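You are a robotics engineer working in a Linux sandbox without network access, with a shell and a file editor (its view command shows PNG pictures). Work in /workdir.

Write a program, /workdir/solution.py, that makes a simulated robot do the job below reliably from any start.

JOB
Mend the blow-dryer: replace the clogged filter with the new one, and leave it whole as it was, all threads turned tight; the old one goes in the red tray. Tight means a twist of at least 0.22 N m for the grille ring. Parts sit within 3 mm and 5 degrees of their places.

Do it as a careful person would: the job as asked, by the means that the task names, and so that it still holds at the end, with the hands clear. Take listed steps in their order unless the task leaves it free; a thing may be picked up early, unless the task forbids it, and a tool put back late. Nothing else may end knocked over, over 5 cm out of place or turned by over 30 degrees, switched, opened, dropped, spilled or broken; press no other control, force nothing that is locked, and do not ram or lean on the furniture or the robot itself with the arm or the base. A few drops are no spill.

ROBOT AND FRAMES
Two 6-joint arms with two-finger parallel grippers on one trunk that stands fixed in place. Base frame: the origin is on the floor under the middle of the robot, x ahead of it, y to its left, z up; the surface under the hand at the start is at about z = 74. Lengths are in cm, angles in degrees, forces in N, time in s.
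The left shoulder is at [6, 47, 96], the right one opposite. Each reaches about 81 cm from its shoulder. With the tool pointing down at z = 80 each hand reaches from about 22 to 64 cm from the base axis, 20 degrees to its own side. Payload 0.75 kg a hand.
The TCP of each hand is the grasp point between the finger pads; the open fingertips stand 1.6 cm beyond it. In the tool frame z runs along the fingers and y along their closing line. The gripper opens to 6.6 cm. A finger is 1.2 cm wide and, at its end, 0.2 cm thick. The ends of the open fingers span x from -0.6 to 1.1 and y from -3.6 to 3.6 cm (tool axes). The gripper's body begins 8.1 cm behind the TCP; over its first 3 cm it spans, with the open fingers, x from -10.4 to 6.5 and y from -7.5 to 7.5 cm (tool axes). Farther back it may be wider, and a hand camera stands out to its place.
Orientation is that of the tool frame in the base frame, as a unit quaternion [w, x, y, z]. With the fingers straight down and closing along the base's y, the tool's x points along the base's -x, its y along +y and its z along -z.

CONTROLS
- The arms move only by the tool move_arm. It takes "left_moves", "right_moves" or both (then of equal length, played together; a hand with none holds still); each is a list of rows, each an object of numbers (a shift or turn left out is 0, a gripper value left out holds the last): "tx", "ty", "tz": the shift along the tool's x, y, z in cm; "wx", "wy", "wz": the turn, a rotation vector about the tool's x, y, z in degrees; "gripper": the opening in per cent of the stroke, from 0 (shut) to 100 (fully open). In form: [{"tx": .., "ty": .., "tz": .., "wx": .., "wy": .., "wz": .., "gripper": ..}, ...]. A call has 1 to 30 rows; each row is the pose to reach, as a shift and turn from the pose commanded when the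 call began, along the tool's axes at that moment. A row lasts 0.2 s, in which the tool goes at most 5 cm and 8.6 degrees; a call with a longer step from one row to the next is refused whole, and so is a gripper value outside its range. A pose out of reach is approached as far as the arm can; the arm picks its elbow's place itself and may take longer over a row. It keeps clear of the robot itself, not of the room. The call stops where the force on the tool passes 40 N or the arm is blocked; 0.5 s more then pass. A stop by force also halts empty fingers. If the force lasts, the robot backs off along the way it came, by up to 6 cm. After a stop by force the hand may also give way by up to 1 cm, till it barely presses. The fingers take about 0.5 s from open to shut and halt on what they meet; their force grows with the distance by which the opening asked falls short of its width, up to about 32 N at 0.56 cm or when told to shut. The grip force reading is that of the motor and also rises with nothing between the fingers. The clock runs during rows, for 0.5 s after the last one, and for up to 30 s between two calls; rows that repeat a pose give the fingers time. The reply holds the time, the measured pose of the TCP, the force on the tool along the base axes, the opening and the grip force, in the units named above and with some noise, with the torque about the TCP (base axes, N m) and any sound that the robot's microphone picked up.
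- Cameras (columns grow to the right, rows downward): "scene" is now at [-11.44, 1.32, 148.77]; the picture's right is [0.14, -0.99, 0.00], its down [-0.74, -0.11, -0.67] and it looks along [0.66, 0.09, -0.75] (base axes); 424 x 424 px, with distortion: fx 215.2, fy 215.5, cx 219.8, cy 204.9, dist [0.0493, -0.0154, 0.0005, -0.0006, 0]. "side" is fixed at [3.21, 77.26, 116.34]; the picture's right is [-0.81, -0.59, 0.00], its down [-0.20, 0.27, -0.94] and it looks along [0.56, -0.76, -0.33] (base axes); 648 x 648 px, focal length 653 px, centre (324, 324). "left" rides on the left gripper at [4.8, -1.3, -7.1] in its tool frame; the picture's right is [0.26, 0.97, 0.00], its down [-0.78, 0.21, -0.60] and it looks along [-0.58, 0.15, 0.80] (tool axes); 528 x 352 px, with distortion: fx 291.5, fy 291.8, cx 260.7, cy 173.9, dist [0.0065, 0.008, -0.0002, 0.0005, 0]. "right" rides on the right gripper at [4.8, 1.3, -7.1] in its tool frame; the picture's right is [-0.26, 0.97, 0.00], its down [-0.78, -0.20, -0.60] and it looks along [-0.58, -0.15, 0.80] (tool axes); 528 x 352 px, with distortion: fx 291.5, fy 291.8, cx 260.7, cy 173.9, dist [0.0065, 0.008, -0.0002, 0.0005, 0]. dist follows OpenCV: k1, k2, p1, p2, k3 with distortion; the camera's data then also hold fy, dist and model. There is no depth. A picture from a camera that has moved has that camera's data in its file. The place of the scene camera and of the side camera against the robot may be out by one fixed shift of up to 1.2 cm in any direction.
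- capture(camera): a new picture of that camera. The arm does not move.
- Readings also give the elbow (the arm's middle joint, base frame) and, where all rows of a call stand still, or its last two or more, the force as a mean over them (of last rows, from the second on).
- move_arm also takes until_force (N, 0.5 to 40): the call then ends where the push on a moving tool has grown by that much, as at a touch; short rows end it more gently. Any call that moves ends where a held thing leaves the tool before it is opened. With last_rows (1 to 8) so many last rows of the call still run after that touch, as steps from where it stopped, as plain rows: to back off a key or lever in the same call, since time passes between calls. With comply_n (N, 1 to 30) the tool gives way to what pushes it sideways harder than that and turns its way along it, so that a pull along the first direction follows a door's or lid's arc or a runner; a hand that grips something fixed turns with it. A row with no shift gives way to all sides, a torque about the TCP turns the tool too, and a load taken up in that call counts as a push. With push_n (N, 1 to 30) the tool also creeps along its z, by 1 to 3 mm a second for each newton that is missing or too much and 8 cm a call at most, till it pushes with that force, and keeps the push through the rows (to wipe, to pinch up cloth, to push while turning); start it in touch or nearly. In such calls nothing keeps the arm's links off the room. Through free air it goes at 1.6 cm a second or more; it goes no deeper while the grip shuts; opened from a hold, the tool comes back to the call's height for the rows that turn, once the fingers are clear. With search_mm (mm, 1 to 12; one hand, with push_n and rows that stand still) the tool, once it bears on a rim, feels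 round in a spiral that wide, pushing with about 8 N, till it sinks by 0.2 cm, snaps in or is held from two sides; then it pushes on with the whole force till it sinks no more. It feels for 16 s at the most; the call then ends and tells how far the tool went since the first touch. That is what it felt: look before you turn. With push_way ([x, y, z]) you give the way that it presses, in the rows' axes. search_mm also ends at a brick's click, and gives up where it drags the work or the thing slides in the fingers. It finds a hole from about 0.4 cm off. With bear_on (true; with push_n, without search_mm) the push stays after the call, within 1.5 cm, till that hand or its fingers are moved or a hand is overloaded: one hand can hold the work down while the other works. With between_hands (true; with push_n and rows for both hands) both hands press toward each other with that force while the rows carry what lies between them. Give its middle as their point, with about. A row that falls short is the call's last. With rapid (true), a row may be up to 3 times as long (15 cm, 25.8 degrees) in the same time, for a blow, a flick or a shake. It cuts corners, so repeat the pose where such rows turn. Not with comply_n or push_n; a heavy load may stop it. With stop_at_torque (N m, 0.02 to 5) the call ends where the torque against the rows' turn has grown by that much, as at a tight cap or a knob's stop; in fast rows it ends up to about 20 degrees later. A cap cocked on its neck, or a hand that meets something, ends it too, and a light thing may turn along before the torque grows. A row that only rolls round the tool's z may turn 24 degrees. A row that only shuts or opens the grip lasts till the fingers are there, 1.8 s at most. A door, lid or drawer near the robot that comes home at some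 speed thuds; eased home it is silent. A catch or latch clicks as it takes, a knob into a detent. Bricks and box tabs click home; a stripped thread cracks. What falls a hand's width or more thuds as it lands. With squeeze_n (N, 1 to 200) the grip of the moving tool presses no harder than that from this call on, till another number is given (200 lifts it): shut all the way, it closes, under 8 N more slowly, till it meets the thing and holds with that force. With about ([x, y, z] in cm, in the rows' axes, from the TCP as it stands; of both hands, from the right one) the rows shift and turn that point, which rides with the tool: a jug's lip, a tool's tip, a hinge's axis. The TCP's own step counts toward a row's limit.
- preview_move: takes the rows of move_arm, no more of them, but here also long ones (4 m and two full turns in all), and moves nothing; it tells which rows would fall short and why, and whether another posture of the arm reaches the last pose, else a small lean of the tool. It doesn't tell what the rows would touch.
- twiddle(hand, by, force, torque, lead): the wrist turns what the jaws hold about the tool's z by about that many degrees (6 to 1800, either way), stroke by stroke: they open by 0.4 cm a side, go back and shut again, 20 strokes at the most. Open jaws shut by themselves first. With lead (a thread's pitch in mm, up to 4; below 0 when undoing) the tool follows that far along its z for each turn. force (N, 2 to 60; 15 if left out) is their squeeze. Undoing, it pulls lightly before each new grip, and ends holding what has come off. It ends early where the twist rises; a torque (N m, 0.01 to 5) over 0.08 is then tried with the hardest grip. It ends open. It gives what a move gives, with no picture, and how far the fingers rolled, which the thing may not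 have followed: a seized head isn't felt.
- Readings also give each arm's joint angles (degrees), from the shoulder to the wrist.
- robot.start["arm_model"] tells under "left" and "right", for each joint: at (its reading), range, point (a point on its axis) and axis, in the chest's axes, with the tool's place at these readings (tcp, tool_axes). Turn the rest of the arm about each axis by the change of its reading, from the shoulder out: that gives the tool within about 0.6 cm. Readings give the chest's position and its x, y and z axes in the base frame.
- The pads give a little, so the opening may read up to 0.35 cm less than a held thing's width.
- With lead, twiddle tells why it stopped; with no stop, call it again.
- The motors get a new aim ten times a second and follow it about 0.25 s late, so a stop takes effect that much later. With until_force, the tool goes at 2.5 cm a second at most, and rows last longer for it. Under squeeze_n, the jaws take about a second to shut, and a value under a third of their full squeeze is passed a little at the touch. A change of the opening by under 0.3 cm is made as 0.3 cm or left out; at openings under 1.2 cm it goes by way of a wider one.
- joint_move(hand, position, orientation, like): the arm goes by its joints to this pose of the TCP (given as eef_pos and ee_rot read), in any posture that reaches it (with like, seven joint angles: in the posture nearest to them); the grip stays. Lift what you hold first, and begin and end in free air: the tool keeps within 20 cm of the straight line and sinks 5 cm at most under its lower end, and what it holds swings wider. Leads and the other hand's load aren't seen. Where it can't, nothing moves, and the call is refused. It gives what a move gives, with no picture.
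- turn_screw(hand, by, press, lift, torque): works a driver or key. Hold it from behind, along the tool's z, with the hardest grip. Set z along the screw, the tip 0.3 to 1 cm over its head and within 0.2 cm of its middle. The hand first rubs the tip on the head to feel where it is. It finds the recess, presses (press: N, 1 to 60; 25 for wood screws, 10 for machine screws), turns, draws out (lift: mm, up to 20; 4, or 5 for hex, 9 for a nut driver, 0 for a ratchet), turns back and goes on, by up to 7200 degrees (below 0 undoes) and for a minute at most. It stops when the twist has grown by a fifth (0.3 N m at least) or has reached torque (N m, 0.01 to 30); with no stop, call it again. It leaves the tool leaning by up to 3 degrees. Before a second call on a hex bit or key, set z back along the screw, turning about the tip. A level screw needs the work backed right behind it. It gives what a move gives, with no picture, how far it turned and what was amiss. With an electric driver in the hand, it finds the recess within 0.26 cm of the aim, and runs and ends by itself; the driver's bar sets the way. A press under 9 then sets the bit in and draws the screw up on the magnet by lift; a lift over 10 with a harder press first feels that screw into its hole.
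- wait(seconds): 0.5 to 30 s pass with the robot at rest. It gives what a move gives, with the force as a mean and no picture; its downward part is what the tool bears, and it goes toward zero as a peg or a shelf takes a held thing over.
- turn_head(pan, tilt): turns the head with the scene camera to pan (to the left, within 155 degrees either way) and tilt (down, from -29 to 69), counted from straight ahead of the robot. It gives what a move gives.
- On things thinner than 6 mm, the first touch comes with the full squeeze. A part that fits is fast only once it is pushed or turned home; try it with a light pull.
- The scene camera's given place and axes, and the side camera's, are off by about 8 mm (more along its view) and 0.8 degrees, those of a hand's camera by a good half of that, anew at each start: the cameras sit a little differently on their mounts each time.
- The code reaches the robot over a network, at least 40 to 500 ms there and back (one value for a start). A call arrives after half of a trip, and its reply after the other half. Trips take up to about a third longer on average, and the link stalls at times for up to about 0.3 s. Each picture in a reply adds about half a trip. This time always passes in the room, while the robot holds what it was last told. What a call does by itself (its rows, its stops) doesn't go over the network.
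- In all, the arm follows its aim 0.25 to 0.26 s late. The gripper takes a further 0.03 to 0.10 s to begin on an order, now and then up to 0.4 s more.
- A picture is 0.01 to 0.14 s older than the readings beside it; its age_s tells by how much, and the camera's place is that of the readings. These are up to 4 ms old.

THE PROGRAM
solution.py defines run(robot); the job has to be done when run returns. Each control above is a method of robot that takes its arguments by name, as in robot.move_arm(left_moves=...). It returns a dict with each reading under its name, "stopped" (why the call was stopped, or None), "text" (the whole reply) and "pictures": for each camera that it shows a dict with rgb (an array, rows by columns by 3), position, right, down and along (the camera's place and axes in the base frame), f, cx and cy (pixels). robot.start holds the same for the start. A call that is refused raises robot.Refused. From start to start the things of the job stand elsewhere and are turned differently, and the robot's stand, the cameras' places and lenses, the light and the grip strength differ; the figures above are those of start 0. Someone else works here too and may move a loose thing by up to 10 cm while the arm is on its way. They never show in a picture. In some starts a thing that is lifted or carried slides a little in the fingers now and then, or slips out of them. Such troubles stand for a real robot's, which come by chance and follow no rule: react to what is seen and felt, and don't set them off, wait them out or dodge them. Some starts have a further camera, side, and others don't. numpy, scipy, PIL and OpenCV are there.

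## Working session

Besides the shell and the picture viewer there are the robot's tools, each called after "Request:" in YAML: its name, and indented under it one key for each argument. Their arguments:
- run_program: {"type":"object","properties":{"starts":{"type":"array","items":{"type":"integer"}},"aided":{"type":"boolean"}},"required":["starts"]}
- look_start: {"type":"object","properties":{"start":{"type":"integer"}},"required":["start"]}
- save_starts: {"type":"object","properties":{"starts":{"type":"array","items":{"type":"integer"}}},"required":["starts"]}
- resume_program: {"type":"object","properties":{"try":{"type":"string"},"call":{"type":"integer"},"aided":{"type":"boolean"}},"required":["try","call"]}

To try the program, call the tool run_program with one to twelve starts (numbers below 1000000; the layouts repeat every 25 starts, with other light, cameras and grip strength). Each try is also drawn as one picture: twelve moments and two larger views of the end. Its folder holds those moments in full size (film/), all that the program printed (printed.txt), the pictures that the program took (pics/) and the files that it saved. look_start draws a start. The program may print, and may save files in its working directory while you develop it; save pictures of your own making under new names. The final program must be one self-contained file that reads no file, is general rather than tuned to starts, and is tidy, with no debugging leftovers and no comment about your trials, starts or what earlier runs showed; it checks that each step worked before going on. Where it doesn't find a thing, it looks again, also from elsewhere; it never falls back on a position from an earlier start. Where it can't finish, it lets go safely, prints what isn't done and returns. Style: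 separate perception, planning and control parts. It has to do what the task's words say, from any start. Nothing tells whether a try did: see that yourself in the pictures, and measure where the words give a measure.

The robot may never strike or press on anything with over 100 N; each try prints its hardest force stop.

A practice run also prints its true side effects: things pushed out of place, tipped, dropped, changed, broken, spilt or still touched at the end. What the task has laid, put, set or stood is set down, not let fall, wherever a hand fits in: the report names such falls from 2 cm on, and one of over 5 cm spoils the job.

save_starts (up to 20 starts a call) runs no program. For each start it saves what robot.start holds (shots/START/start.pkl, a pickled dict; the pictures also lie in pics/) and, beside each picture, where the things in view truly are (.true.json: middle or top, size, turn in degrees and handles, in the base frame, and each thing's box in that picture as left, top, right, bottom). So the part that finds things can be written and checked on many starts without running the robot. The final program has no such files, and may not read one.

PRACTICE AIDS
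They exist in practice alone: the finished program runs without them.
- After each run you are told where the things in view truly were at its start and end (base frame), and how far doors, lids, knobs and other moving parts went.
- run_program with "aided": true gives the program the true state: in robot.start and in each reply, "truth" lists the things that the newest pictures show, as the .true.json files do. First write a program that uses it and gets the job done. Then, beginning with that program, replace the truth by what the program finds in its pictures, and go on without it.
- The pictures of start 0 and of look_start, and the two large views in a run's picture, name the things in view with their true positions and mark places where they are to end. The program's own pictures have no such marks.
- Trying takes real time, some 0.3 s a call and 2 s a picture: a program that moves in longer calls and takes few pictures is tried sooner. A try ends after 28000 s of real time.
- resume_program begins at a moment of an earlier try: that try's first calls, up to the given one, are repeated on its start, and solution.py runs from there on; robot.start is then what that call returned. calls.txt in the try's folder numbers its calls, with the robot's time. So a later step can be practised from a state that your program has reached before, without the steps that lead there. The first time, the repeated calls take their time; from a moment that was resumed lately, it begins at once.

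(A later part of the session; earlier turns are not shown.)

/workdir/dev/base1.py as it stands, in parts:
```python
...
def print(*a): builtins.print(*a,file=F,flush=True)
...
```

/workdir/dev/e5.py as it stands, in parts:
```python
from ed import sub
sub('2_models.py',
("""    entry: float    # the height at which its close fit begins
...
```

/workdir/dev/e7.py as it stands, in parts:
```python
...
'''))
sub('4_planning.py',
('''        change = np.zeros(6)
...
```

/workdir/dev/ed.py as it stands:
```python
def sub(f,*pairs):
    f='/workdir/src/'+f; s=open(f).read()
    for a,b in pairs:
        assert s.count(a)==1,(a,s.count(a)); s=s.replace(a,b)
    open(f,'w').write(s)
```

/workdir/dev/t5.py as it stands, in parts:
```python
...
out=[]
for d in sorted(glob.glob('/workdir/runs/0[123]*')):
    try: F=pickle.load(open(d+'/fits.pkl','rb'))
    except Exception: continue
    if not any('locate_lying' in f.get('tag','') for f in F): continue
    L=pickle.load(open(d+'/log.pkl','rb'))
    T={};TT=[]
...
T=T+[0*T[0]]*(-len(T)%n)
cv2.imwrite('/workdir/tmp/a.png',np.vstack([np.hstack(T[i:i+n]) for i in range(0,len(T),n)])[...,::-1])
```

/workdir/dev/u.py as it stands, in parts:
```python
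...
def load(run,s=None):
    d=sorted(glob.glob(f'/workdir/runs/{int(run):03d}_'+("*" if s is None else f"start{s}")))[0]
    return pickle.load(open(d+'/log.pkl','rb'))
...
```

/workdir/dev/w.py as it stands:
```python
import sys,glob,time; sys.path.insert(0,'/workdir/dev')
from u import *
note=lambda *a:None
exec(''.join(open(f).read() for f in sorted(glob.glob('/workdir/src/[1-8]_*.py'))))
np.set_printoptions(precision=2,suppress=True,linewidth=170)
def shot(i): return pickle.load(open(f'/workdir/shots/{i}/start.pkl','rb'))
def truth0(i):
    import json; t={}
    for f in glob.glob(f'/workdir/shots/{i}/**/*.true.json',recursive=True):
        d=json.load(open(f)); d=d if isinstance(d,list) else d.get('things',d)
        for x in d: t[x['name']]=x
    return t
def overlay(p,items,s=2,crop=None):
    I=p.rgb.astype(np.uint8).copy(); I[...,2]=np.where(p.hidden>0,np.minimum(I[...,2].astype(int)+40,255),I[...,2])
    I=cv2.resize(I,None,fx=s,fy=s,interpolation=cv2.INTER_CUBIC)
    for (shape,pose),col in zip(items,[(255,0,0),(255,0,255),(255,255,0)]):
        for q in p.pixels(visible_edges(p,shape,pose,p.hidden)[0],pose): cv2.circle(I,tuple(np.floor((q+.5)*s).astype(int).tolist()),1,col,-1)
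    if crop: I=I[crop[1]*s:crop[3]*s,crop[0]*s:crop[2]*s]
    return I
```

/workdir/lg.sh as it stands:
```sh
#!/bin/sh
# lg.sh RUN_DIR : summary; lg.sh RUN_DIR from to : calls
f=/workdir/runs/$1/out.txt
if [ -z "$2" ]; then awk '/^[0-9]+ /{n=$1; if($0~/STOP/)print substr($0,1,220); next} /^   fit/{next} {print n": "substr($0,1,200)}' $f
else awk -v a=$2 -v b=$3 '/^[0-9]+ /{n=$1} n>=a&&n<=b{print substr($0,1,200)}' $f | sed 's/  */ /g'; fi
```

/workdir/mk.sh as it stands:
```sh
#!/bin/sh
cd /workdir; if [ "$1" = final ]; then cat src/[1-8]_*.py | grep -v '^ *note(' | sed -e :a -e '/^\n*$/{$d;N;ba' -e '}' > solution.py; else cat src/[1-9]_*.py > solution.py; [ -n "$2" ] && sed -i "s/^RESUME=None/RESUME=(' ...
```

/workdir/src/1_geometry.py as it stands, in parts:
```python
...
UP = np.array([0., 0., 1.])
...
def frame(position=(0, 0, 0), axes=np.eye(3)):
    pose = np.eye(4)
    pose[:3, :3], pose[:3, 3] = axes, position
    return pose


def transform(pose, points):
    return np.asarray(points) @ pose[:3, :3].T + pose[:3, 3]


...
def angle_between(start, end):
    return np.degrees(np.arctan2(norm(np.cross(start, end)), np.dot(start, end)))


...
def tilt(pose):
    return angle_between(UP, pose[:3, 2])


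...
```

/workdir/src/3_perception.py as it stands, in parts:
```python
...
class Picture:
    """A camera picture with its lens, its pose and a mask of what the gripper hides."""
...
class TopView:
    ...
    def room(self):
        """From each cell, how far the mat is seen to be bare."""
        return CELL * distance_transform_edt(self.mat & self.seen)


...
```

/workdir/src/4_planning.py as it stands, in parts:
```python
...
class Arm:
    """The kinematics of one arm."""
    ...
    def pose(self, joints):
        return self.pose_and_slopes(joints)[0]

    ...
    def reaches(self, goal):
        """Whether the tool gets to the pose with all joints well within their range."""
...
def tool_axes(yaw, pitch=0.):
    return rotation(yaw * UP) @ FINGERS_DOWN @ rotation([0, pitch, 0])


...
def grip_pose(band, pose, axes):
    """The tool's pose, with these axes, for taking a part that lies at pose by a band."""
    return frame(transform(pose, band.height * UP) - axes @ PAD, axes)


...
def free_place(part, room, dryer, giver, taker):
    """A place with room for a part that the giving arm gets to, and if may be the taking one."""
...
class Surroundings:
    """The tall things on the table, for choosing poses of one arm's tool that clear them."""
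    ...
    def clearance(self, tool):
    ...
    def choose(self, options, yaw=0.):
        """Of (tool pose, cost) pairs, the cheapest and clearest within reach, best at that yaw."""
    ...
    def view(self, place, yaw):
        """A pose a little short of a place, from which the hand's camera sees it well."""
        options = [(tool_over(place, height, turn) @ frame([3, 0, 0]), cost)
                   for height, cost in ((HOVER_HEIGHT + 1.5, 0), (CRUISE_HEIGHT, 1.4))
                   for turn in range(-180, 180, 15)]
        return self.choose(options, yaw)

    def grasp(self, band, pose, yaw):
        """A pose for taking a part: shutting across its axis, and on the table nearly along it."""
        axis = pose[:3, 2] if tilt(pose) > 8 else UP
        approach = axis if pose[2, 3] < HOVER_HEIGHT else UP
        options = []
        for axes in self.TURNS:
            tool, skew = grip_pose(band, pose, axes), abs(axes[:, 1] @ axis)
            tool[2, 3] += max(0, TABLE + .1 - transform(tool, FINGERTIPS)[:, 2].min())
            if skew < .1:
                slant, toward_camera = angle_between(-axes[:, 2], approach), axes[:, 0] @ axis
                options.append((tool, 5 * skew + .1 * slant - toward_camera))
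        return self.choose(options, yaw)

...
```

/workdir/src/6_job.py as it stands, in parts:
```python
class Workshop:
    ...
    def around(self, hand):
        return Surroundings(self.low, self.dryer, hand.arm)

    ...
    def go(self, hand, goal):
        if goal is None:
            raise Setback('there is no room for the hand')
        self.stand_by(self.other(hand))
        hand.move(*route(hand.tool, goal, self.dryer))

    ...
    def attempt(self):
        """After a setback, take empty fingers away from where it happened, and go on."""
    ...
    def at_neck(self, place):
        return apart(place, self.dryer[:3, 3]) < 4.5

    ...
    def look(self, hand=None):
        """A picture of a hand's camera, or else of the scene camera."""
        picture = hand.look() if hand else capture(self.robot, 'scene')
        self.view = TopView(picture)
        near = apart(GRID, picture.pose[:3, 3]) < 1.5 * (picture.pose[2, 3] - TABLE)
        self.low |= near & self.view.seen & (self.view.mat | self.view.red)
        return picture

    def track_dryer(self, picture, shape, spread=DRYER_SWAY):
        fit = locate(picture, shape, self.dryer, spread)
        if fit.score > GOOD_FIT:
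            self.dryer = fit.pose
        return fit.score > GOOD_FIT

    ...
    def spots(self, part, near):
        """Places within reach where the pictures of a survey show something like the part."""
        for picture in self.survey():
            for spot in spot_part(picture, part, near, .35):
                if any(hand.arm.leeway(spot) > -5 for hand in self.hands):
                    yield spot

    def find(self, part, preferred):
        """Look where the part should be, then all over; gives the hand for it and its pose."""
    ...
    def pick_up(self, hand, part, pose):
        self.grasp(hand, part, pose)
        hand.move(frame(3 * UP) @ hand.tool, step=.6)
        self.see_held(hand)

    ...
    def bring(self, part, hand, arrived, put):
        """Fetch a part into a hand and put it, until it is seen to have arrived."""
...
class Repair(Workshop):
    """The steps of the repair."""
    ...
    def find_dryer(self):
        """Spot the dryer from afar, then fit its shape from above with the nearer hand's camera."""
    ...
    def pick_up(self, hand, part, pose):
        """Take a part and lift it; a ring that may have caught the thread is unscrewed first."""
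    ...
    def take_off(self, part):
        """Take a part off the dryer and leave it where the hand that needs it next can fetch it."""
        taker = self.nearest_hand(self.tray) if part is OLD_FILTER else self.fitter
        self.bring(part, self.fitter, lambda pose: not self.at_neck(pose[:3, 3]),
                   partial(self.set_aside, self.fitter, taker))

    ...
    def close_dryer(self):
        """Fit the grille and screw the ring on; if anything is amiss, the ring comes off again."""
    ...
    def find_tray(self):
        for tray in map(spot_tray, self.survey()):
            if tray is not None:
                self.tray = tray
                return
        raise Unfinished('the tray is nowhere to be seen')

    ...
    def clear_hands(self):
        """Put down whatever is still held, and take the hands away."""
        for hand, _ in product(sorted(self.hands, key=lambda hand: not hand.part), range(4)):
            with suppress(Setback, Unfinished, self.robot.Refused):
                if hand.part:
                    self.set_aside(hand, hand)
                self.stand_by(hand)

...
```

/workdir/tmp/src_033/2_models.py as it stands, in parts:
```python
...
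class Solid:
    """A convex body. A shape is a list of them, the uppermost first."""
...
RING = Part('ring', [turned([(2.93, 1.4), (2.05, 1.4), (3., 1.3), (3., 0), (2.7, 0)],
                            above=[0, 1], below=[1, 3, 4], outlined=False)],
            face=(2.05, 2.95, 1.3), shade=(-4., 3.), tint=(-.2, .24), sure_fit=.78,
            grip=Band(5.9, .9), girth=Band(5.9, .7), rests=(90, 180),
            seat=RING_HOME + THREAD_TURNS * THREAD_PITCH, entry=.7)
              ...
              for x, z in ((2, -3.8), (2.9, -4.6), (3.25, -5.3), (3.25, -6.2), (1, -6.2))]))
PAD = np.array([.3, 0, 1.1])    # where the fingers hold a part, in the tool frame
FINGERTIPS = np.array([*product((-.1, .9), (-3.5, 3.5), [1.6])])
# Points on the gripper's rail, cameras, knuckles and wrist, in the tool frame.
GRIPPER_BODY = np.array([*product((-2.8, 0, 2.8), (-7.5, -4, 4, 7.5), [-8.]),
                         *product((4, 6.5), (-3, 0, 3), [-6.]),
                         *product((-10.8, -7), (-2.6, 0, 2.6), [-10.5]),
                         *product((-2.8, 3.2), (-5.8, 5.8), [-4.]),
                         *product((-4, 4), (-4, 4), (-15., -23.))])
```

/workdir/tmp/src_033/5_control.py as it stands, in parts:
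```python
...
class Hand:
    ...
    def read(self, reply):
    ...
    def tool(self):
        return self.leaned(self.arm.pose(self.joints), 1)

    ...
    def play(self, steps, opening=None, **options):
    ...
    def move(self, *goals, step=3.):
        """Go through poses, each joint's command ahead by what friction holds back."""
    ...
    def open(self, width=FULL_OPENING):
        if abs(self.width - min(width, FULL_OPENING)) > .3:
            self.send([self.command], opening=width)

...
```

```bash
cd /workdir && ./lg.sh 034_start309 | awk -F: '$1>225' | cut -c1-150 | head -40; grep -n "" runs/034_start309/out.txt | grep -E "^[0-9]+:(26[0-9]|27[0-9]|28[0-9]) " | cut -d: -f2- | sed 's/  */ /g' | cut -c1-170
```

```text
229: rel [ 0.01  0.05 -0.13] tilt[ 1.1 -1.3] aim [0. 0. 0.] [0.42 0.02 3.  ] tilt[0.4 1.4]
231: rel [0.18 0.02 0.07] tilt[1.  0.6] aim [0. 0. 0.] [0.42 0.02 3.  ] tilt[0.6 1.6]
234: rel [-0.04 -0.06 -0.57] tilt[0.8 2.5] aim [0. 0. 0.] [0.44 0.   2.99] tilt[0.9 2.1]
239: seated? [ 0.04 -0.11  0.01] tilt[0.2 0.5]
241: seated? [-17.86  14.77 -14.5 ] tilt[-0.5  0.2]
254: rel [-0.32  0.08  2.29] tilt[-0.8  2.8] aim [ 0.01 -0.11  0.  ] [0.22 0.   2.24] tilt[-0.3  2.2]
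259: DEV DROP ring [0.73 0.44 0.  ]
262: SETBACK the ring slipped out of the fingers
262: seated? [0.57 0.2  1.03] tilt[-15.7  32.9]
278: lift test True [0.39 0.24 1.76] tilt[-15.3  29.3]
283: SETBACK something lies where the part was to go
286 409 hover>go 15 [34.02 37.96 81.62] q6 5.7 w 0.0 Fz 1.3 Tz 0.02  STOP stopped in row 14 (left hand): the held thing left the tool; the commanded p
287: SETBACK the ring slipped out of the fingers
288: anchor True [ 0.02  1.52  0.45 -0.05 -0.09 -0.17]
291: seated? [-15.92  17.27 -14.53] tilt[-1.  -2.6]
293: SETBACK the ring was not where it had been seen
295: seated? [-18.03  18.21 -15.22] tilt[-1.9  1.5]
301: SETBACK the ring was not where it had been seen
304: seated? [-17.18  17.23 -14.31] tilt[ 0.1 -4.3]
306: SETBACK the ring was not where it had been seen
308: seated? [-18.33  18.29 -15.18] tilt[-0.7 -1. ]
319: SETBACK the ring was not where it had been seen
322: seated? [-17.39  17.47 -14.33] tilt[ 0.3 -4.2]
324: SETBACK the ring was not where it had been seen
327: seated? [-17.21  17.3  -14.39] tilt[-0.5 -4.4]
335: SETBACK the ring was not where it had been seen
338: seated? [-17.27  17.16 -14.33] tilt[ 0.3 -4.1]
340: SETBACK the ring was not where it had been seen
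342: seated? [-18.38  18.26 -15.19] tilt[-0.7 -0.8]
351: SETBACK the ring was not where it had been seen
354: seated? [-17.24  17.22 -14.3 ] tilt[ 0.3 -4.1]
356: SETBACK the ring was not where it had been seen
358: seated? [-18.34  18.31 -15.16] tilt[-0.8 -0.7]
366: SETBACK the ring was not where it had been seen
369: seated? [-17.44  17.34 -14.32] tilt[ 0.3 -4. ]
371: SETBACK the ring was not where it had been seen
373: seated? [-16.78  18.88 -14.95] tilt[2.1 0.4]
373: SETBACK the left arm cannot go that way
376: seated? [-17.14  17.21 -14.43] tilt[-0.8 -4.6]
378: SETBACK the ring was not where it had been seen
260 367 put_in>_exp 2 [54.19 14.95 94.42] q6 33.8 w 6.59 Fz 0.5 Tz 0.02 ne[53.3, 14.8, 88.7]y-108t1 bl[53.4, 14.7, 89.4]y-124t1 gr[54.2, 15.2, 89.7]y57t36 
262 370 check_grip>release 3 [54.14 14.97 94.39] q6 33.8 w 6.59 Fz -0.5 Tz 0.01 ne[53.3, 14.8, 88.7]y-108t1 bl[53.4, 14.7, 89.4]y-124t1 gr[54.2, 15.2, 89.7]y57t36 
264 376 grasp>go 13 [53.98 14.99 93.64] q6 -116.9 w 6.59 Fz 1.6 Tz -0.03 ne[53.3, 14.8, 88.7]y-108t1 bl[53.4, 14.7, 89.4]y-124t1 gr[54.2, 15.2, 89.7]y57t36 
266 379 grasp>settle 1 [54.1 15. 92.37] q6 -117.5 w 6.59 Fz 1.1 Tz -0.03 ne[53.3, 14.8, 88.7]y-108t1 bl[53.4, 14.7, 89.4]y-124t1 gr[54.2, 15.2, 89.7]y57t36 
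267 380 settle>trim 1 [54.04 15.05 92.36] q6 -117.5 w 6.59 Fz -0.7 Tz 0.02 ne[53.3, 14.8, 88.7]y-108t1 bl[53.4, 14.7, 89.4]y-124t1 gr[54.2, 15.2, 89.7]y57t36 
268 382 settle>trim 1 [54.08 14.93 92.92] q6 -117.5 w 6.59 Fz 1.1 Tz 0.0 ne[53.3, 14.8, 88.7]y-108t1 bl[53.4, 14.7, 89.4]y-124t1 gr[54.2, 15.2, 89.7]y57t36 
269 383 grasp>settle 2 [54.15 15.05 91.29] q6 -117.5 w 6.59 Fz 0.9 Tz 0.04 ne[53.3, 14.8, 88.7]y-108t1 bl[53.4, 14.7, 89.4]y-124t1 gr[54.2, 15.2, 89.7]y57t36 
271 386 grasp>settle 1 [54.2 15.02 91.4 ] q6 -117.5 w 6.59 Fz -2.9 Tz 0.0 ne[53.3, 14.8, 88.7]y-108t1 bl[53.4, 14.7, 89.4]y-124t1 gr[54.2, 15.2, 89.7]y57t36 
272 387 settle>trim 1 [54.22 14.92 91.58] q6 -117.4 w 6.59 Fz -2.6 Tz -0.01 ne[53.3, 14.8, 88.7]y-108t1 bl[53.4, 14.7, 89.4]y-124t1 gr[54.2, 15.2, 89.7]y57t36 
273 388 settle>trim 1 [54.14 14.83 91.59] q6 -117.4 w 6.59 Fz 0.8 Tz -0.02 ne[53.3, 14.8, 88.7]y-108t1 bl[53.4, 14.7, 89.4]y-124t1 gr[54.2, 15.2, 89.7]y57t36 
274 389 settle>trim 1 [54. 14.9 90.77] q6 -117.4 w 6.59 Fz -1.8 Tz 0.0 ne[53.3, 14.8, 88.7]y-108t1 bl[53.4, 14.7, 89.4]y-124t1 gr[54.2, 15.2, 89.7]y57t36 
275 390 settle>trim 1 [54.05 14.91 90.84] q6 -117.4 w 6.59 Fz 0.1 Tz 0.0 ne[53.3, 14.8, 88.7]y-108t1 bl[53.4, 14.7, 89.4]y-124t1 gr[54.2, 15.2, 89.7]y57t36 
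276 392 grasp>take 1 [53.98 14.93 90.9 ] q6 -117.4 w 5.92 Fz 6.1 Tz 0.0 ne[53.3, 14.8, 88.7]y-108t2 bl[53.3, 14.8, 89.4]y-124t2 gr[54.2, 15.2, 89.7]y57t36 
277 393 lift_ring>settle 2 [54.12 14.87 92.38] q6 -117.4 w 5.92 Fz -1.7 Tz -0.02 ne[53.3, 14.8, 88.7]y-108t2 bl[53.3, 14.8, 89.4]y-124t2 gr[54.3, 15.2, 91.2]y57t36 
278 394 settle>trim 1 [54.08 14.89 92.35] q6 -117.4 w 5.92 Fz -2.5 Tz 0.03 ne[53.3, 14.8, 88.7]y-108t2 bl[53.3, 14.8, 89.4]y-124t2 gr[54.3, 15.2, 91.2]y57t36 
280 396 pick_up>lift_ring 4 [54.13 14.79 93.92] q6 -117.4 w 5.92 Fz -2.6 Tz -0.02 ne[53.3, 14.8, 88.7]y-108t2 bl[53.3, 14.8, 89.4]y-124t2 gr[54.3, 15.1, 92.7]y57t36 
282 403 hover>go 30 [38.06 25.99 84.43] q6 17.8 w 5.92 Fz 1.9 Tz -0.02 gr[37.4, 26.5, 83.7]y-159t5 
283 404 hover>go 3 [38. 26.05 79.96] q6 16.0 w 5.92 Fz 1.2 Tz 0.02 gr[37.3, 26.6, 79.3]y-160t5 
286 409 hover>go 15 [34.02 37.96 81.62] q6 5.7 w 0.0 Fz 1.3 Tz 0.02 STOP stopped in row 14 (left hand): the held thing left the tool; the commanded pose is now the measur
287 410 check_grip>release 3 [34.12 37.96 81.75] q6 5.7 w 1.41 Fz -3.7 Tz -0.03 
288 412 attempt>back_off 5 [36.94 37.88 85.67] q6 6.3 w 1.41 Fz -2.9 Tz 0.03 
```

```bash
cd /workdir && ./lg.sh 034_start309 288 319 | cut -c1-150 | awk '/^ fit/{k=$4; if(k==last && $7<=best) next; if(k!=last)best=0; last=k; best=$7} {print}' | grep -v trim
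```

```text
288 412 attempt>back_off 5 [36.94 37.88 85.67] q6 6.3 w 1.41 Fz -2.9 Tz 0.03 
anchor True [ 0.02 1.52 0.45 -0.05 -0.09 -0.17]
290 416 find>go 12 [30.73 37.88 84.48] q6 14.6 w 1.41 Fz -2.0 Tz 0.04 
291 418 find>open 1 [30.72 37.88 84.48] q6 14.6 w 6.59 Fz -2.3 Tz 0.0 
 fit 196 pic 292 best_fit 1 0.62 [34.84 30.76 73.8 ] tilt[ 2.8 -5.2] d [ 0.09 0.01 -0.2 ]
 fit 197 pic 292 best_fit 1 0.66 [35. 30.7 73.9] tilt[ 1.5 -10.7] d [ 0.25 -0.05 -0.1 ]
seated? [-15.92 17.27 -14.53] tilt[-1. -2.6]
293 426 grasp>go 25 [33.51 29.74 78.41] q6 168.9 w 6.59 Fz 3.7 Tz 0.01 gr[34.1, 29.9, 74.7]y111t180 
 fit 223 pic 294 best_fit 1 0.40 [32.93 31.12 73.39] tilt[-2.3 3.1] d [ 0.68 0.37 -0.61]
 fit 224 pic 294 best_fit 1 0.41 [32.92 31.13 73.4 ] tilt[-2.2 3.3] d [ 0.67 0.38 -0.6 ]
 fit 249 pic 294 best_fit 1 0.62 [32.87 30.96 75. ] tilt[-0.7 3.2] d [ 0.62 0.21 -0.4 ]
SETBACK the ring was not where it had been seen
295 432 attempt>back_off 5 [31.22 29.54 81.9 ] q6 157.4 w 6.59 Fz -3.7 Tz 0.02 
 fit 250 pic 296 best_fit 1 0.00 [32. 30.75 74. ] tilt[0. 0.] d [0. 0. 0.]
 fit 276 pic 296 best_fit 1 0.91 [32.94 31.06 74.68] tilt[-2.1 4.7] d [ 0.94 0.31 -0.72]
seated? [-18.03 18.21 -15.22] tilt[-1.9 1.5]
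297 438 grasp>go 13 [31.4 28.85 78.17] q6 151.3 w 6.59 Fz 2.2 Tz 0.07 gr[34.1, 29.9, 74.7]y111t180 
 fit 277 pic 298 best_fit 1 0.47 [32.61 30.19 73.49] tilt[-1.9 0.9] d [ 0.36 0.44 -0.51]
 fit 303 pic 298 best_fit 1 0.56 [32.79 30.4 74.85] tilt[-1.2 0.4] d [ 0.54 0.65 -0.55]
299 443 grasp>settle 1 [31.64 29.34 77.29] q6 151.7 w 6.59 Fz 3.0 Tz 0.07 gr[34.1, 29.9, 74.7]y111t180 
300 445 grasp>settle 2 [32.45 29.94 76.1 ] q6 154.3 w 6.59 Fz 2.1 Tz 0.06 gr[34.1, 29.9, 74.7]y111t180 
 fit 331 pic 302 best_fit 1 0.32 [32.18 29.33 74.13] tilt[-1. 2.9] d [-0.32 -0.17 0.13]
 fit 358 pic 302 best_fit 1 0.38 [33.18 30.5 73.27] tilt[0.3 0.5] d [ 0.39 0.1 -0.73]
SETBACK the ring was not where it had been seen
303 455 attempt>back_off 5 [30.63 28.5 79.08] q6 147.3 w 6.59 Fz -3.3 Tz -0.07 gr[34.1, 29.9, 74.7]y111t180 
304 459 find>go 15 [30.33 30.04 84.55] q6 29.5 w 6.59 Fz -3.1 Tz 0.0 
 fit 385 pic 305 best_fit 1 0.52 [33.84 30.27 73.99] tilt[1.5 1. ] d [ 0.09 0.02 -0.01]
 fit 387 pic 305 best_fit 1 0.61 [33.55 30.13 74.45] tilt[-0.1 4.6] d [ 0.08 -0.12 -0.86]
 fit 388 pic 305 best_fit 1 0.62 [33.55 30.11 74.45] tilt[-0.8 4.5] d [ 0.05 0.01 -0.87]
 fit 411 pic 305 best_fit 1 0.81 [33.93 30.17 75.54] tilt[ 0.5 -0.9] d [ 0.18 -0.08 0.14]
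seated? [-17.18 17.23 -14.31] tilt[ 0.1 -4.3]
306 467 grasp>go 21 [32.11 29.51 78.26] q6 168.8 w 6.59 Fz 3.3 Tz 0.02 gr[34.1, 29.9, 74.7]y111t180 
 fit 412 pic 307 best_fit 1 0.40 [32.6 31.09 73.55] tilt[-1.6 4.1] d [ 0.6 0.34 -0.45]
 fit 413 pic 307 best_fit 1 0.45 [32.58 31.09 73.53] tilt[-0.3 3.6] d [ 0.58 0.34 -0.47]
 fit 438 pic 307 best_fit 1 0.56 [32.84 31.13 74.91] tilt[-0.4 2.9] d [ 0.84 0.38 -0.49]
SETBACK the ring was not where it had been seen
308 475 attempt>back_off 5 [29.76 29.42 81.62] q6 156.6 w 6.59 Fz -4.3 Tz -0.02 
 fit 466 pic 309 best_fit 1 0.00 [31.25 30.75 74. ] tilt[0. 0.] d [0. 0. 0.]
 fit 471 pic 309 best_fit 1 0.16 [31.81 30.93 74.43] tilt[-19.2 1.4] d [ 0.56 0.46 -0.88]
 fit 492 pic 309 best_fit 1 0.89 [32.64 31.11 74.74] tilt[-0.6 2.3] d [ 1.39 0.36 -0.66]
seated? [-18.33 18.29 -15.18] tilt[-0.7 -1. ]
310 481 grasp>go 15 [31.72 28.96 78.03] q6 149.7 w 6.59 Fz 2.4 Tz 0.03 gr[34.1, 29.9, 74.7]y111t180 
 fit 493 pic 311 best_fit 1 0.41 [32.74 30.04 73.49] tilt[-1.3 1.7] d [ 0.24 0.54 -0.51]
 fit 494 pic 311 best_fit 1 0.46 [32.72 29.99 73.48] tilt[-1.8 0.2] d [ 0.22 0.49 -0.52]
 fit 519 pic 311 best_fit 1 0.58 [32.87 30.24 74.83] tilt[-1. -0.2] d [ 0.37 0.74 -0.57]
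312 487 grasp>settle 1 [32.42 28.75 77.24] q6 149.9 w 6.59 Fz 3.6 Tz 0.05 gr[34.1, 29.9, 74.7]y111t180 
315 490 grasp>settle 2 [32.69 29.67 76.17] q6 152.0 w 6.59 Fz 2.0 Tz 0.08 gr[34.1, 29.9, 74.7]y111t180 
 fit 547 pic 320 best_fit 1 0.45 [33.12 30.47 73.25] tilt[ 0. -1.2] d [ 0.25 0.23 -0.75]
SETBACK the ring was not where it had been seen
```

```bash
cd /workdir/dev && cat > vw.py <<'E'
from w import *
d='/workdir/runs/'+sys.argv[1]
L=pickle.load(open(d+'/log.pkl','rb'));F=pickle.load(open(d+'/fits.pkl','rb'));T=[]
for i in map(int,sys.argv[2:]):
    fs=[f for f in F if f['i']==i]; p=Picture(list(L[i][2]['pictures'].values())[0]); items=[];s=''
    if fs:
        fs2=[f for f in fs if 'track_dryer' not in f['tag']] or fs
        f=max(fs2,key=lambda f:f['score']);p.pose=f['cam'];p.hidden=np.unpackbits(f['hidden'])[:p.hidden.size].reshape(p.hidden.shape).copy()
        items=[([Solid(*s) for s in f['shape']],f['pose'])]; s='%.2f'%f['score']
    I=overlay(p,items,1); cv2.putText(I,f"{i} {s}",(4,18),0,.6,(255,255,0),2);T.append(I)
n=3;T=T+[0*T[0]]*(-len(T)%n)
cv2.imwrite('/workdir/tmp/a.png',np.vstack([np.hstack(T[i:i+n]) for i in range(0,len(T),n)])[...,::-1])
E
python vw.py 034_start309 294 296 298 302 305 320
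```

```text
(no output)
```

View /workdir/tmp/a.png

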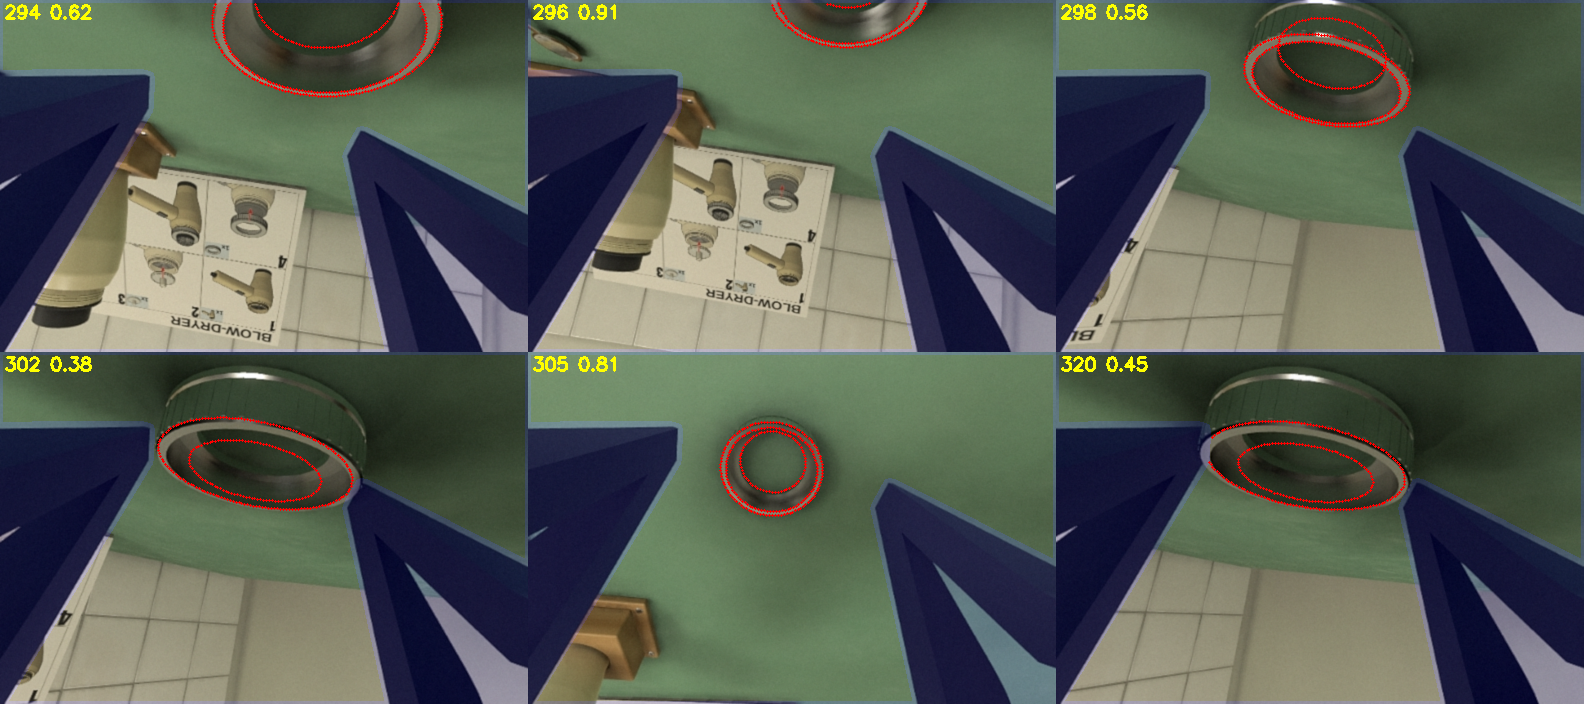

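```bash
cd /workdir/dev && cat > slips.py <<'E'
from w import *
n=0
for d in sorted(glob.glob('/workdir/runs/0[123]*')):
    try: txt=open(d+'/out.txt').read()
    except Exception: continue
    n+=1
    if 'slipped' not in txt: continue
    import re
    ev=[];last=0;dev=-99
    for l in txt.split('\n'):
        m=re.match(r'(\d+) \d+ (\S+)',l)
        if m:
            last=int(m[1])
            if 'check_grip' not in m[2]: where=m[2]
        if l.startswith('DEV DROP'): dev=last
        if l.startswith('SETBACK') and 'slipped' in l: ev.append((last,l.split('the ')[1].split(' slipped')[0],last-dev<12,where))
    L=pickle.load(open(d+'/log.pkl','rb'))
    for i,name,forced,where in ev:
        if forced and d.split('/')[-1][:3]>'026': continue
        nm={'ring':'grille ring','grille':'black grille'}.get(name,name)
        t=next((t for l in L[i+1:] for t in l[2].get('truth') or [] if t['name']==nm),None)
        h=[v[2] for k,v in L[i][2].items() if k.endswith('eef_pos') and k.split('_')[0]+'_moves' in L[i][1]][0]
        print(d.split('/')[-1],i,name,'FORCED' if forced else where,'h%.0f'%h,t and (t['centre'][2],t['tilt']),'done' if 'STEP put the clogged' in txt else '')
print(n)
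E
python slips.py
```

```text
013_start1 45 ring hover>go h82 (74.7, 0) done
014_start20 37 ring unscrew_ring>settle h91 (89.1, 2) 
014_start20 48 ring turn_ring>roll h90 (89.1, 6) 
014_start20 75 ring hover>go h82 (78.1, 81) 
015_start10 336 clogged filter hover>go h84 (75.2, 0) done
015_start20 43 ring hover>go h87 (74.7, 0) done
017_start2 55 ring FORCED h95 (74.7, 180) 
017_start21 50 ring FORCED h95 (74.7, 180) 
017_start21 75 grille FORCED h95 (75.2, 0) 
017_start21 96 clogged filter FORCED h95 (75.2, 0) 
017_start21 126 new filter FORCED h95 (75.2, 0) 
017_start4 56 ring FORCED h96 (74.7, 180) 
017_start4 109 grille FORCED h95 (76.0, 150) 
018_start8 58 ring hover>go h81 (74.7, 0) done
020_start23 60 ring set_aside>set_down h77 (74.7, 0) done
022_start23 108 clogged filter hover>go h82 (75.2, 0) done
023_start210 188 ring pick_up>pick_up h79 (74.7, 0) done
023_start215 177 ring insert>go h93 (74.7, 0) done
024_start316 179 ring pick_up>pick_up h79 (74.7, 0) done
026_start309 382 ring settle>trim h94 (89.8, 29) 
026_start459 58 ring hover>go h95 (89.9, 21) done
026_start459 129 clogged filter hover>go h81 (75.2, 0) done
028_start466 372 ring _exp>S3 h88 (90.6, 44) 
033_start309 105 clogged filter hover>go h86 (75.2, 0) 
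034_start309 287 ring hover>go h82 (74.7, 180) 
034_start477 61 ring set_aside>set_down h77 (74.7, 0) done
034_start477 249 ring hover>go h80 (74.7, 0) done
115
```

```bash
cd /workdir && ./lg.sh 034_start455 | grep -A14 "DEV DROP" | cut -c1-120 | head -24; n=$(./lg.sh 034_start455 | grep "DEV DROP" | cut -d: -f1 | head -1); ./lg.sh 034_start455 $n $((n+8)) | cut -c1-170 | awk '/^ fit/{k=$4; if(k==last && $7<=best) next; if(k!=last)best=0; last=k; best=$7} {print}' | grep -v trim | head -30
```

```text
143: DEV DROP new filter [0.81 0.09 0.  ]
146: SETBACK the new filter slipped out of the fingers
147: seated? [  3.53 -10.09 -11.59] tilt[-0.8 51.8]
147: SETBACK the hand cannot get at the new filter
162: seated? [-13.42   7.44 -11.95] tilt[19.5 42.4]
166: SETBACK the new filter was not where it had been seen
204: seated? [ -7.78  10.09 -10.53] tilt[ 10.9 -52.4]
204: SETBACK the left arm cannot go that way
240: seated? [ -7.81  10.08 -10.5 ] tilt[ 13.  -53.4]
244: SETBACK the new filter was not where it had been seen
249: seated? [ -7.57  10.03 -10.58] tilt[  3.9 -47.9]
249: SETBACK the left arm cannot go that way
252: seated? [ -7.64  10.06 -10.48] tilt[ -7.1 -48.1]
255: SETBACK the new filter was not where it had been seen
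259: seated? [ -7.8   10.16 -10.2 ] tilt[-16.8 -34.7]
DEV DROP new filter [0.81 0.09 0. ]
144 204 put_in>_exp 2 [49.07 10.01 94.14] q6 40.5 w 2.05 Fz 1.1 Tz 0.01 ne[46.5, 9.2, 89.5]y-88t101 
146 207 check_grip>release 3 [49.06 10.07 93.97] q6 40.5 w 3.46 Fz -2.9 Tz -0.01 ne[46.5, 9.2, 89.5]y-88t101 
SETBACK the new filter slipped out of the fingers
147 209 find>open 1 [49.05 10.05 93.75] q6 40.5 w 6.57 Fz -0.1 Tz 0.0 ne[46.5, 9.2, 89.5]y-88t101 
 fit 52 pic 148 track_dryer 4 0.76 [48.03 9.89 88.68] tilt[0.8 1.2] d [ 0.01 -0.02 0.02]
seated? [ 3.53 -10.09 -11.59] tilt[-0.8 51.8]
SETBACK the hand cannot get at the new filter
 fit 108 pic 149 track_dryer 4 0.76 [48.04 9.88 88.67] tilt[0.9 1.2] d [ 0.01 -0.01 -0.01]
150 222 stand_by>cruise 14 [ 31.86 37.61 102.53] q6 20.0 w 6.57 Fz 2.0 Tz 0.03 
```

```bash
cd /workdir/dev && python vw.py 034_start455 148 163 205
```

```text
(no output)
```

View /workdir/tmp/a.png

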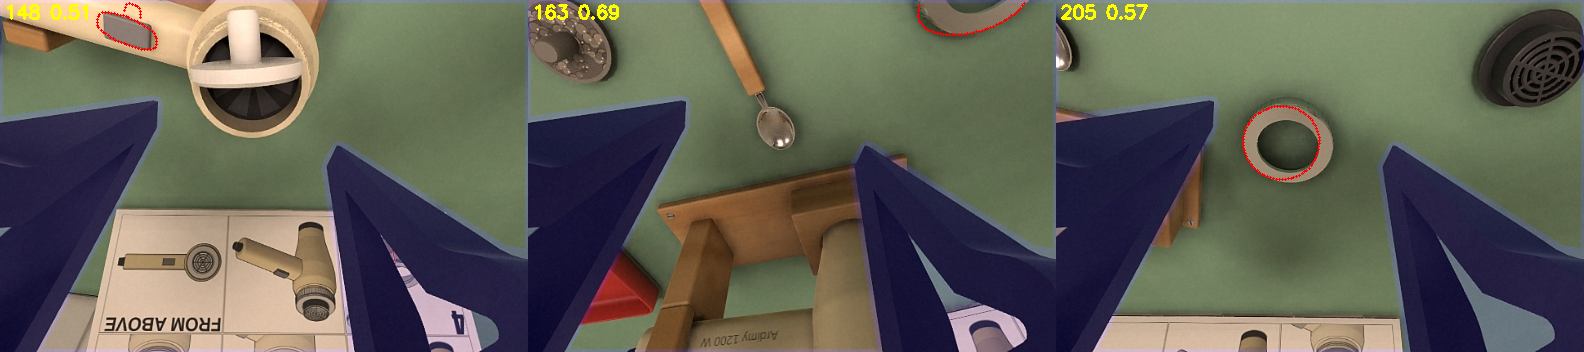

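```bash
cd /workdir && grep -h "DEV DROP ring" runs/017*/out.txt; cd dev; cat > e.py <<'E'
from ed import sub
sub('4_planning.py',
('''                slant, toward_camera = angle_between(-axes[:, 2], approach), axes[:, 0] @ axis
                options.append((tool, 5 * skew + .1 * slant - toward_camera))
''','''                slant, facing = angle_between(-axes[:, 2], approach), abs(axes @ SIGHT @ axis)
                options.append((tool, 5 * skew + .1 * slant - 2.5 * facing))
'''))
sub('2_models.py',('''in the tool frame
FINGERTIPS''','''in the tool frame
SIGHT = np.array([-.48, 0, .88])    # the direction in which the hand's camera sees it there
FINGERTIPS'''),("PAD = np.array([.3, 0, 1.1])    #","PAD = np.array([.3, 0, 1.1])        #"))
E
python e.py; cd ..; cp src/9_exp.py tmp/exp_neckdrop.py; cat > src/9_exp.py <<'E'

def _do(self):
    self.find_tray(); self.find_dryer()
    hand=self.fitter
    rng=np.random.default_rng(int(abs(hand.tool[:3,3]).sum()*1000))
    def drop():
        self.look()
        place = free_place(RING, self.view.room(), self.dryer, hand.arm, hand.arm)
        self.go(hand, frame([*place,84],tool_axes(0,0)))
        yaw=rng.uniform(-40,40)
        hand.move(frame([*place,82.5],tool_axes(yaw-90,-75)))
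        note('DEV DROP ring',place)
        hand.play([hand.command]*2,opening=hand.width+1)
    try:
        self.bring(RING, self.fitter, lambda pose: not self.at_neck(pose[:3, 3]) and tilt(pose)>60, drop)
        note('STEP close')
        self.close_dryer(); print('OK')
    except (Setback, Unfinished) as e: print('FAIL',e)
    self.clear_hands()
Repair.do=_do
E
cat > dev/t7.py <<'E'
from w import *
s=shot(0);arm=Arm(s,'left')
for place in ([38,26],[34,30],[42,30],[36,36]):
  for yaw in (-130,-90,-50,0,90):
    print(place,yaw,[ (p,int(arm.reaches(frame([*place,84.5],tool_axes(yaw,p))))) for p in (-120,-100,-75,75,100,120)])
for p in (-120,-100,-75,75,100,120): print(p,transform(frame([0,0,0],tool_axes(0,p)),GRIPPER_BODY)[:,2].min())
E
cd dev; python t7.py
```

```text
DEV DROP ring ((-2.5, 2), 6.8, 0)
DEV DROP ring ((-2.5, 2), 6.8, 0)
DEV DROP ring ((-2.5, 2), 6.8, 0)
[38, 26] -130 [(-120, 0), (-100, 1), (-75, 1), (75, 1), (100, 1), (120, 0)]
[38, 26] -90 [(-120, 0), (-100, 1), (-75, 1), (75, 1), (100, 0), (120, 0)]
[38, 26] -50 [(-120, 0), (-100, 0), (-75, 0), (75, 0), (100, 0), (120, 0)]
[38, 26] 0 [(-120, 0), (-100, 0), (-75, 1), (75, 0), (100, 0), (120, 0)]
[38, 26] 90 [(-120, 0), (-100, 0), (-75, 1), (75, 1), (100, 1), (120, 1)]
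[34, 30] -130 [(-120, 0), (-100, 1), (-75, 1), (75, 1), (100, 1), (120, 0)]
[34, 30] -90 [(-120, 0), (-100, 0), (-75, 1), (75, 1), (100, 0), (120, 0)]
[34, 30] -50 [(-120, 0), (-100, 1), (-75, 0), (75, 0), (100, 0), (120, 0)]
[34, 30] 0 [(-120, 0), (-100, 1), (-75, 0), (75, 0), (100, 0), (120, 0)]
[34, 30] 90 [(-120, 0), (-100, 0), (-75, 1), (75, 1), (100, 1), (120, 1)]
[42, 30] -130 [(-120, 0), (-100, 0), (-75, 1), (75, 1), (100, 1), (120, 0)]
[42, 30] -90 [(-120, 1), (-100, 1), (-75, 1), (75, 1), (100, 0), (120, 0)]
[42, 30] -50 [(-120, 0), (-100, 0), (-75, 0), (75, 0), (100, 0), (120, 0)]
[42, 30] 0 [(-120, 0), (-100, 0), (-75, 0), (75, 0), (100, 0), (120, 0)]
[42, 30] 90 [(-120, 0), (-100, 0), (-75, 1), (75, 1), (100, 1), (120, 1)]
[36, 36] -130 [(-120, 0), (-100, 1), (-75, 1), (75, 1), (100, 1), (120, 0)]
[36, 36] -90 [(-120, 0), (-100, 1), (-75, 1), (75, 1), (100, 1), (120, 0)]
[36, 36] -50 [(-120, 0), (-100, 1), (-75, 0), (75, 0), (100, 0), (120, 0)]
[36, 36] 0 [(-120, 0), (-100, 1), (-75, 0), (75, 0), (100, 0), (120, 0)]
[36, 36] 90 [(-120, 0), (-100, 1), (-75, 1), (75, 1), (100, 1), (120, 0)]
-120 -14.96410161513775
-100 -7.933139098388229
-75 -4.7256036002638195
75 -7.714398950345471
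100 -12.459229598034614
120 -14.96410161513775
```

```bash
cd /workdir && ls src && grep -n "SIGHT\|facing" src/*.py && cat src/9_exp.py && grep -h -A4 "DEV DROP ring" runs/017*/out.txt | cut -c1-200 | grep -o "gr\[[^]]*\]y[^ ]*" 
```

```text
1_geometry.py
2_models.py
3_perception.py
4_planning.py
5_control.py
6_job.py
9_dev.py
9_exp.py
src/2_models.py:136:SIGHT = np.array([-.48, 0, .88])    # the direction in which the hand's camera sees it there
src/4_planning.py:244:                slant, facing = angle_between(-axes[:, 2], approach), abs(axes @ SIGHT @ axis)
src/4_planning.py:245:                options.append((tool, 5 * skew + .1 * slant - 2.5 * facing))

def _do(self):
    self.find_tray(); self.find_dryer()
    hand=self.fitter
    rng=np.random.default_rng(int(abs(hand.tool[:3,3]).sum()*1000))
    def drop():
        self.look()
        place = free_place(RING, self.view.room(), self.dryer, hand.arm, hand.arm)
        self.go(hand, frame([*place,84],tool_axes(0,0)))
        yaw=rng.uniform(-40,40)
        hand.move(frame([*place,82.5],tool_axes(yaw-90,-75)))
        note('DEV DROP ring',place)
        hand.play([hand.command]*2,opening=hand.width+1)
    try:
        self.bring(RING, self.fitter, lambda pose: not self.at_neck(pose[:3, 3]) and tilt(pose)>60, drop)
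        note('STEP close')
        self.close_dryer(); print('OK')
    except (Setback, Unfinished) as e: print('FAIL',e)
    self.clear_hands()
Repair.do=_do
gr[45.8, 12.0, 93.6]y62t2
gr[45.5, 22.4, 94.4]y48t0
gr[45.6, 17.1, 94.3]y50t1
```

```bash
cd /workdir && cat > src/9_exp.py <<'E'

def _do(self):
    self.find_tray(); self.find_dryer()
    hand=self.fitter
    try:
        self.take_off(RING)
        for _ in range(3):
            _, pose = self.find(RING, hand)
            if tilt(pose)>60: break
            g=Surroundings.grasp
            Surroundings.grasp=lambda s,band,pose,yaw: s.choose([(grip_pose(band,pose,tool_axes(y,30)),0) for y in range(-180,180,10)],-110)
            try: self.pick_up(hand,RING,pose)
            except Setback: continue
            finally: Surroundings.grasp=g
            place=pose[:2,3]
            hand.move(frame(6*UP)@hand.tool)
            c=[frame([*place,84],tool_axes(y,p)) for p in (-100,-90,-80) for y in (-130,-110,-150,-90)]
            hand.move(frame([*place,86],tool_axes(-130,0)))
            hand.move(next(x for x in c if hand.arm.reaches(x) and self.around(hand).clearance(frame(1*UP)@x)>.6))
            note('DEV DROP ring',place)
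            with self.attempt(): hand.play([hand.command]*2,opening=hand.width+1)
            hand.move(frame([*place,88],tool_axes(-60,0)))
        note('STEP close')
        self.close_dryer(); print('OK')
    except (Setback, Unfinished) as e: print('FAIL',e)
    self.clear_hands()
Repair.do=_do
E
./mk.sh
```

```text
1730 solution.py
```

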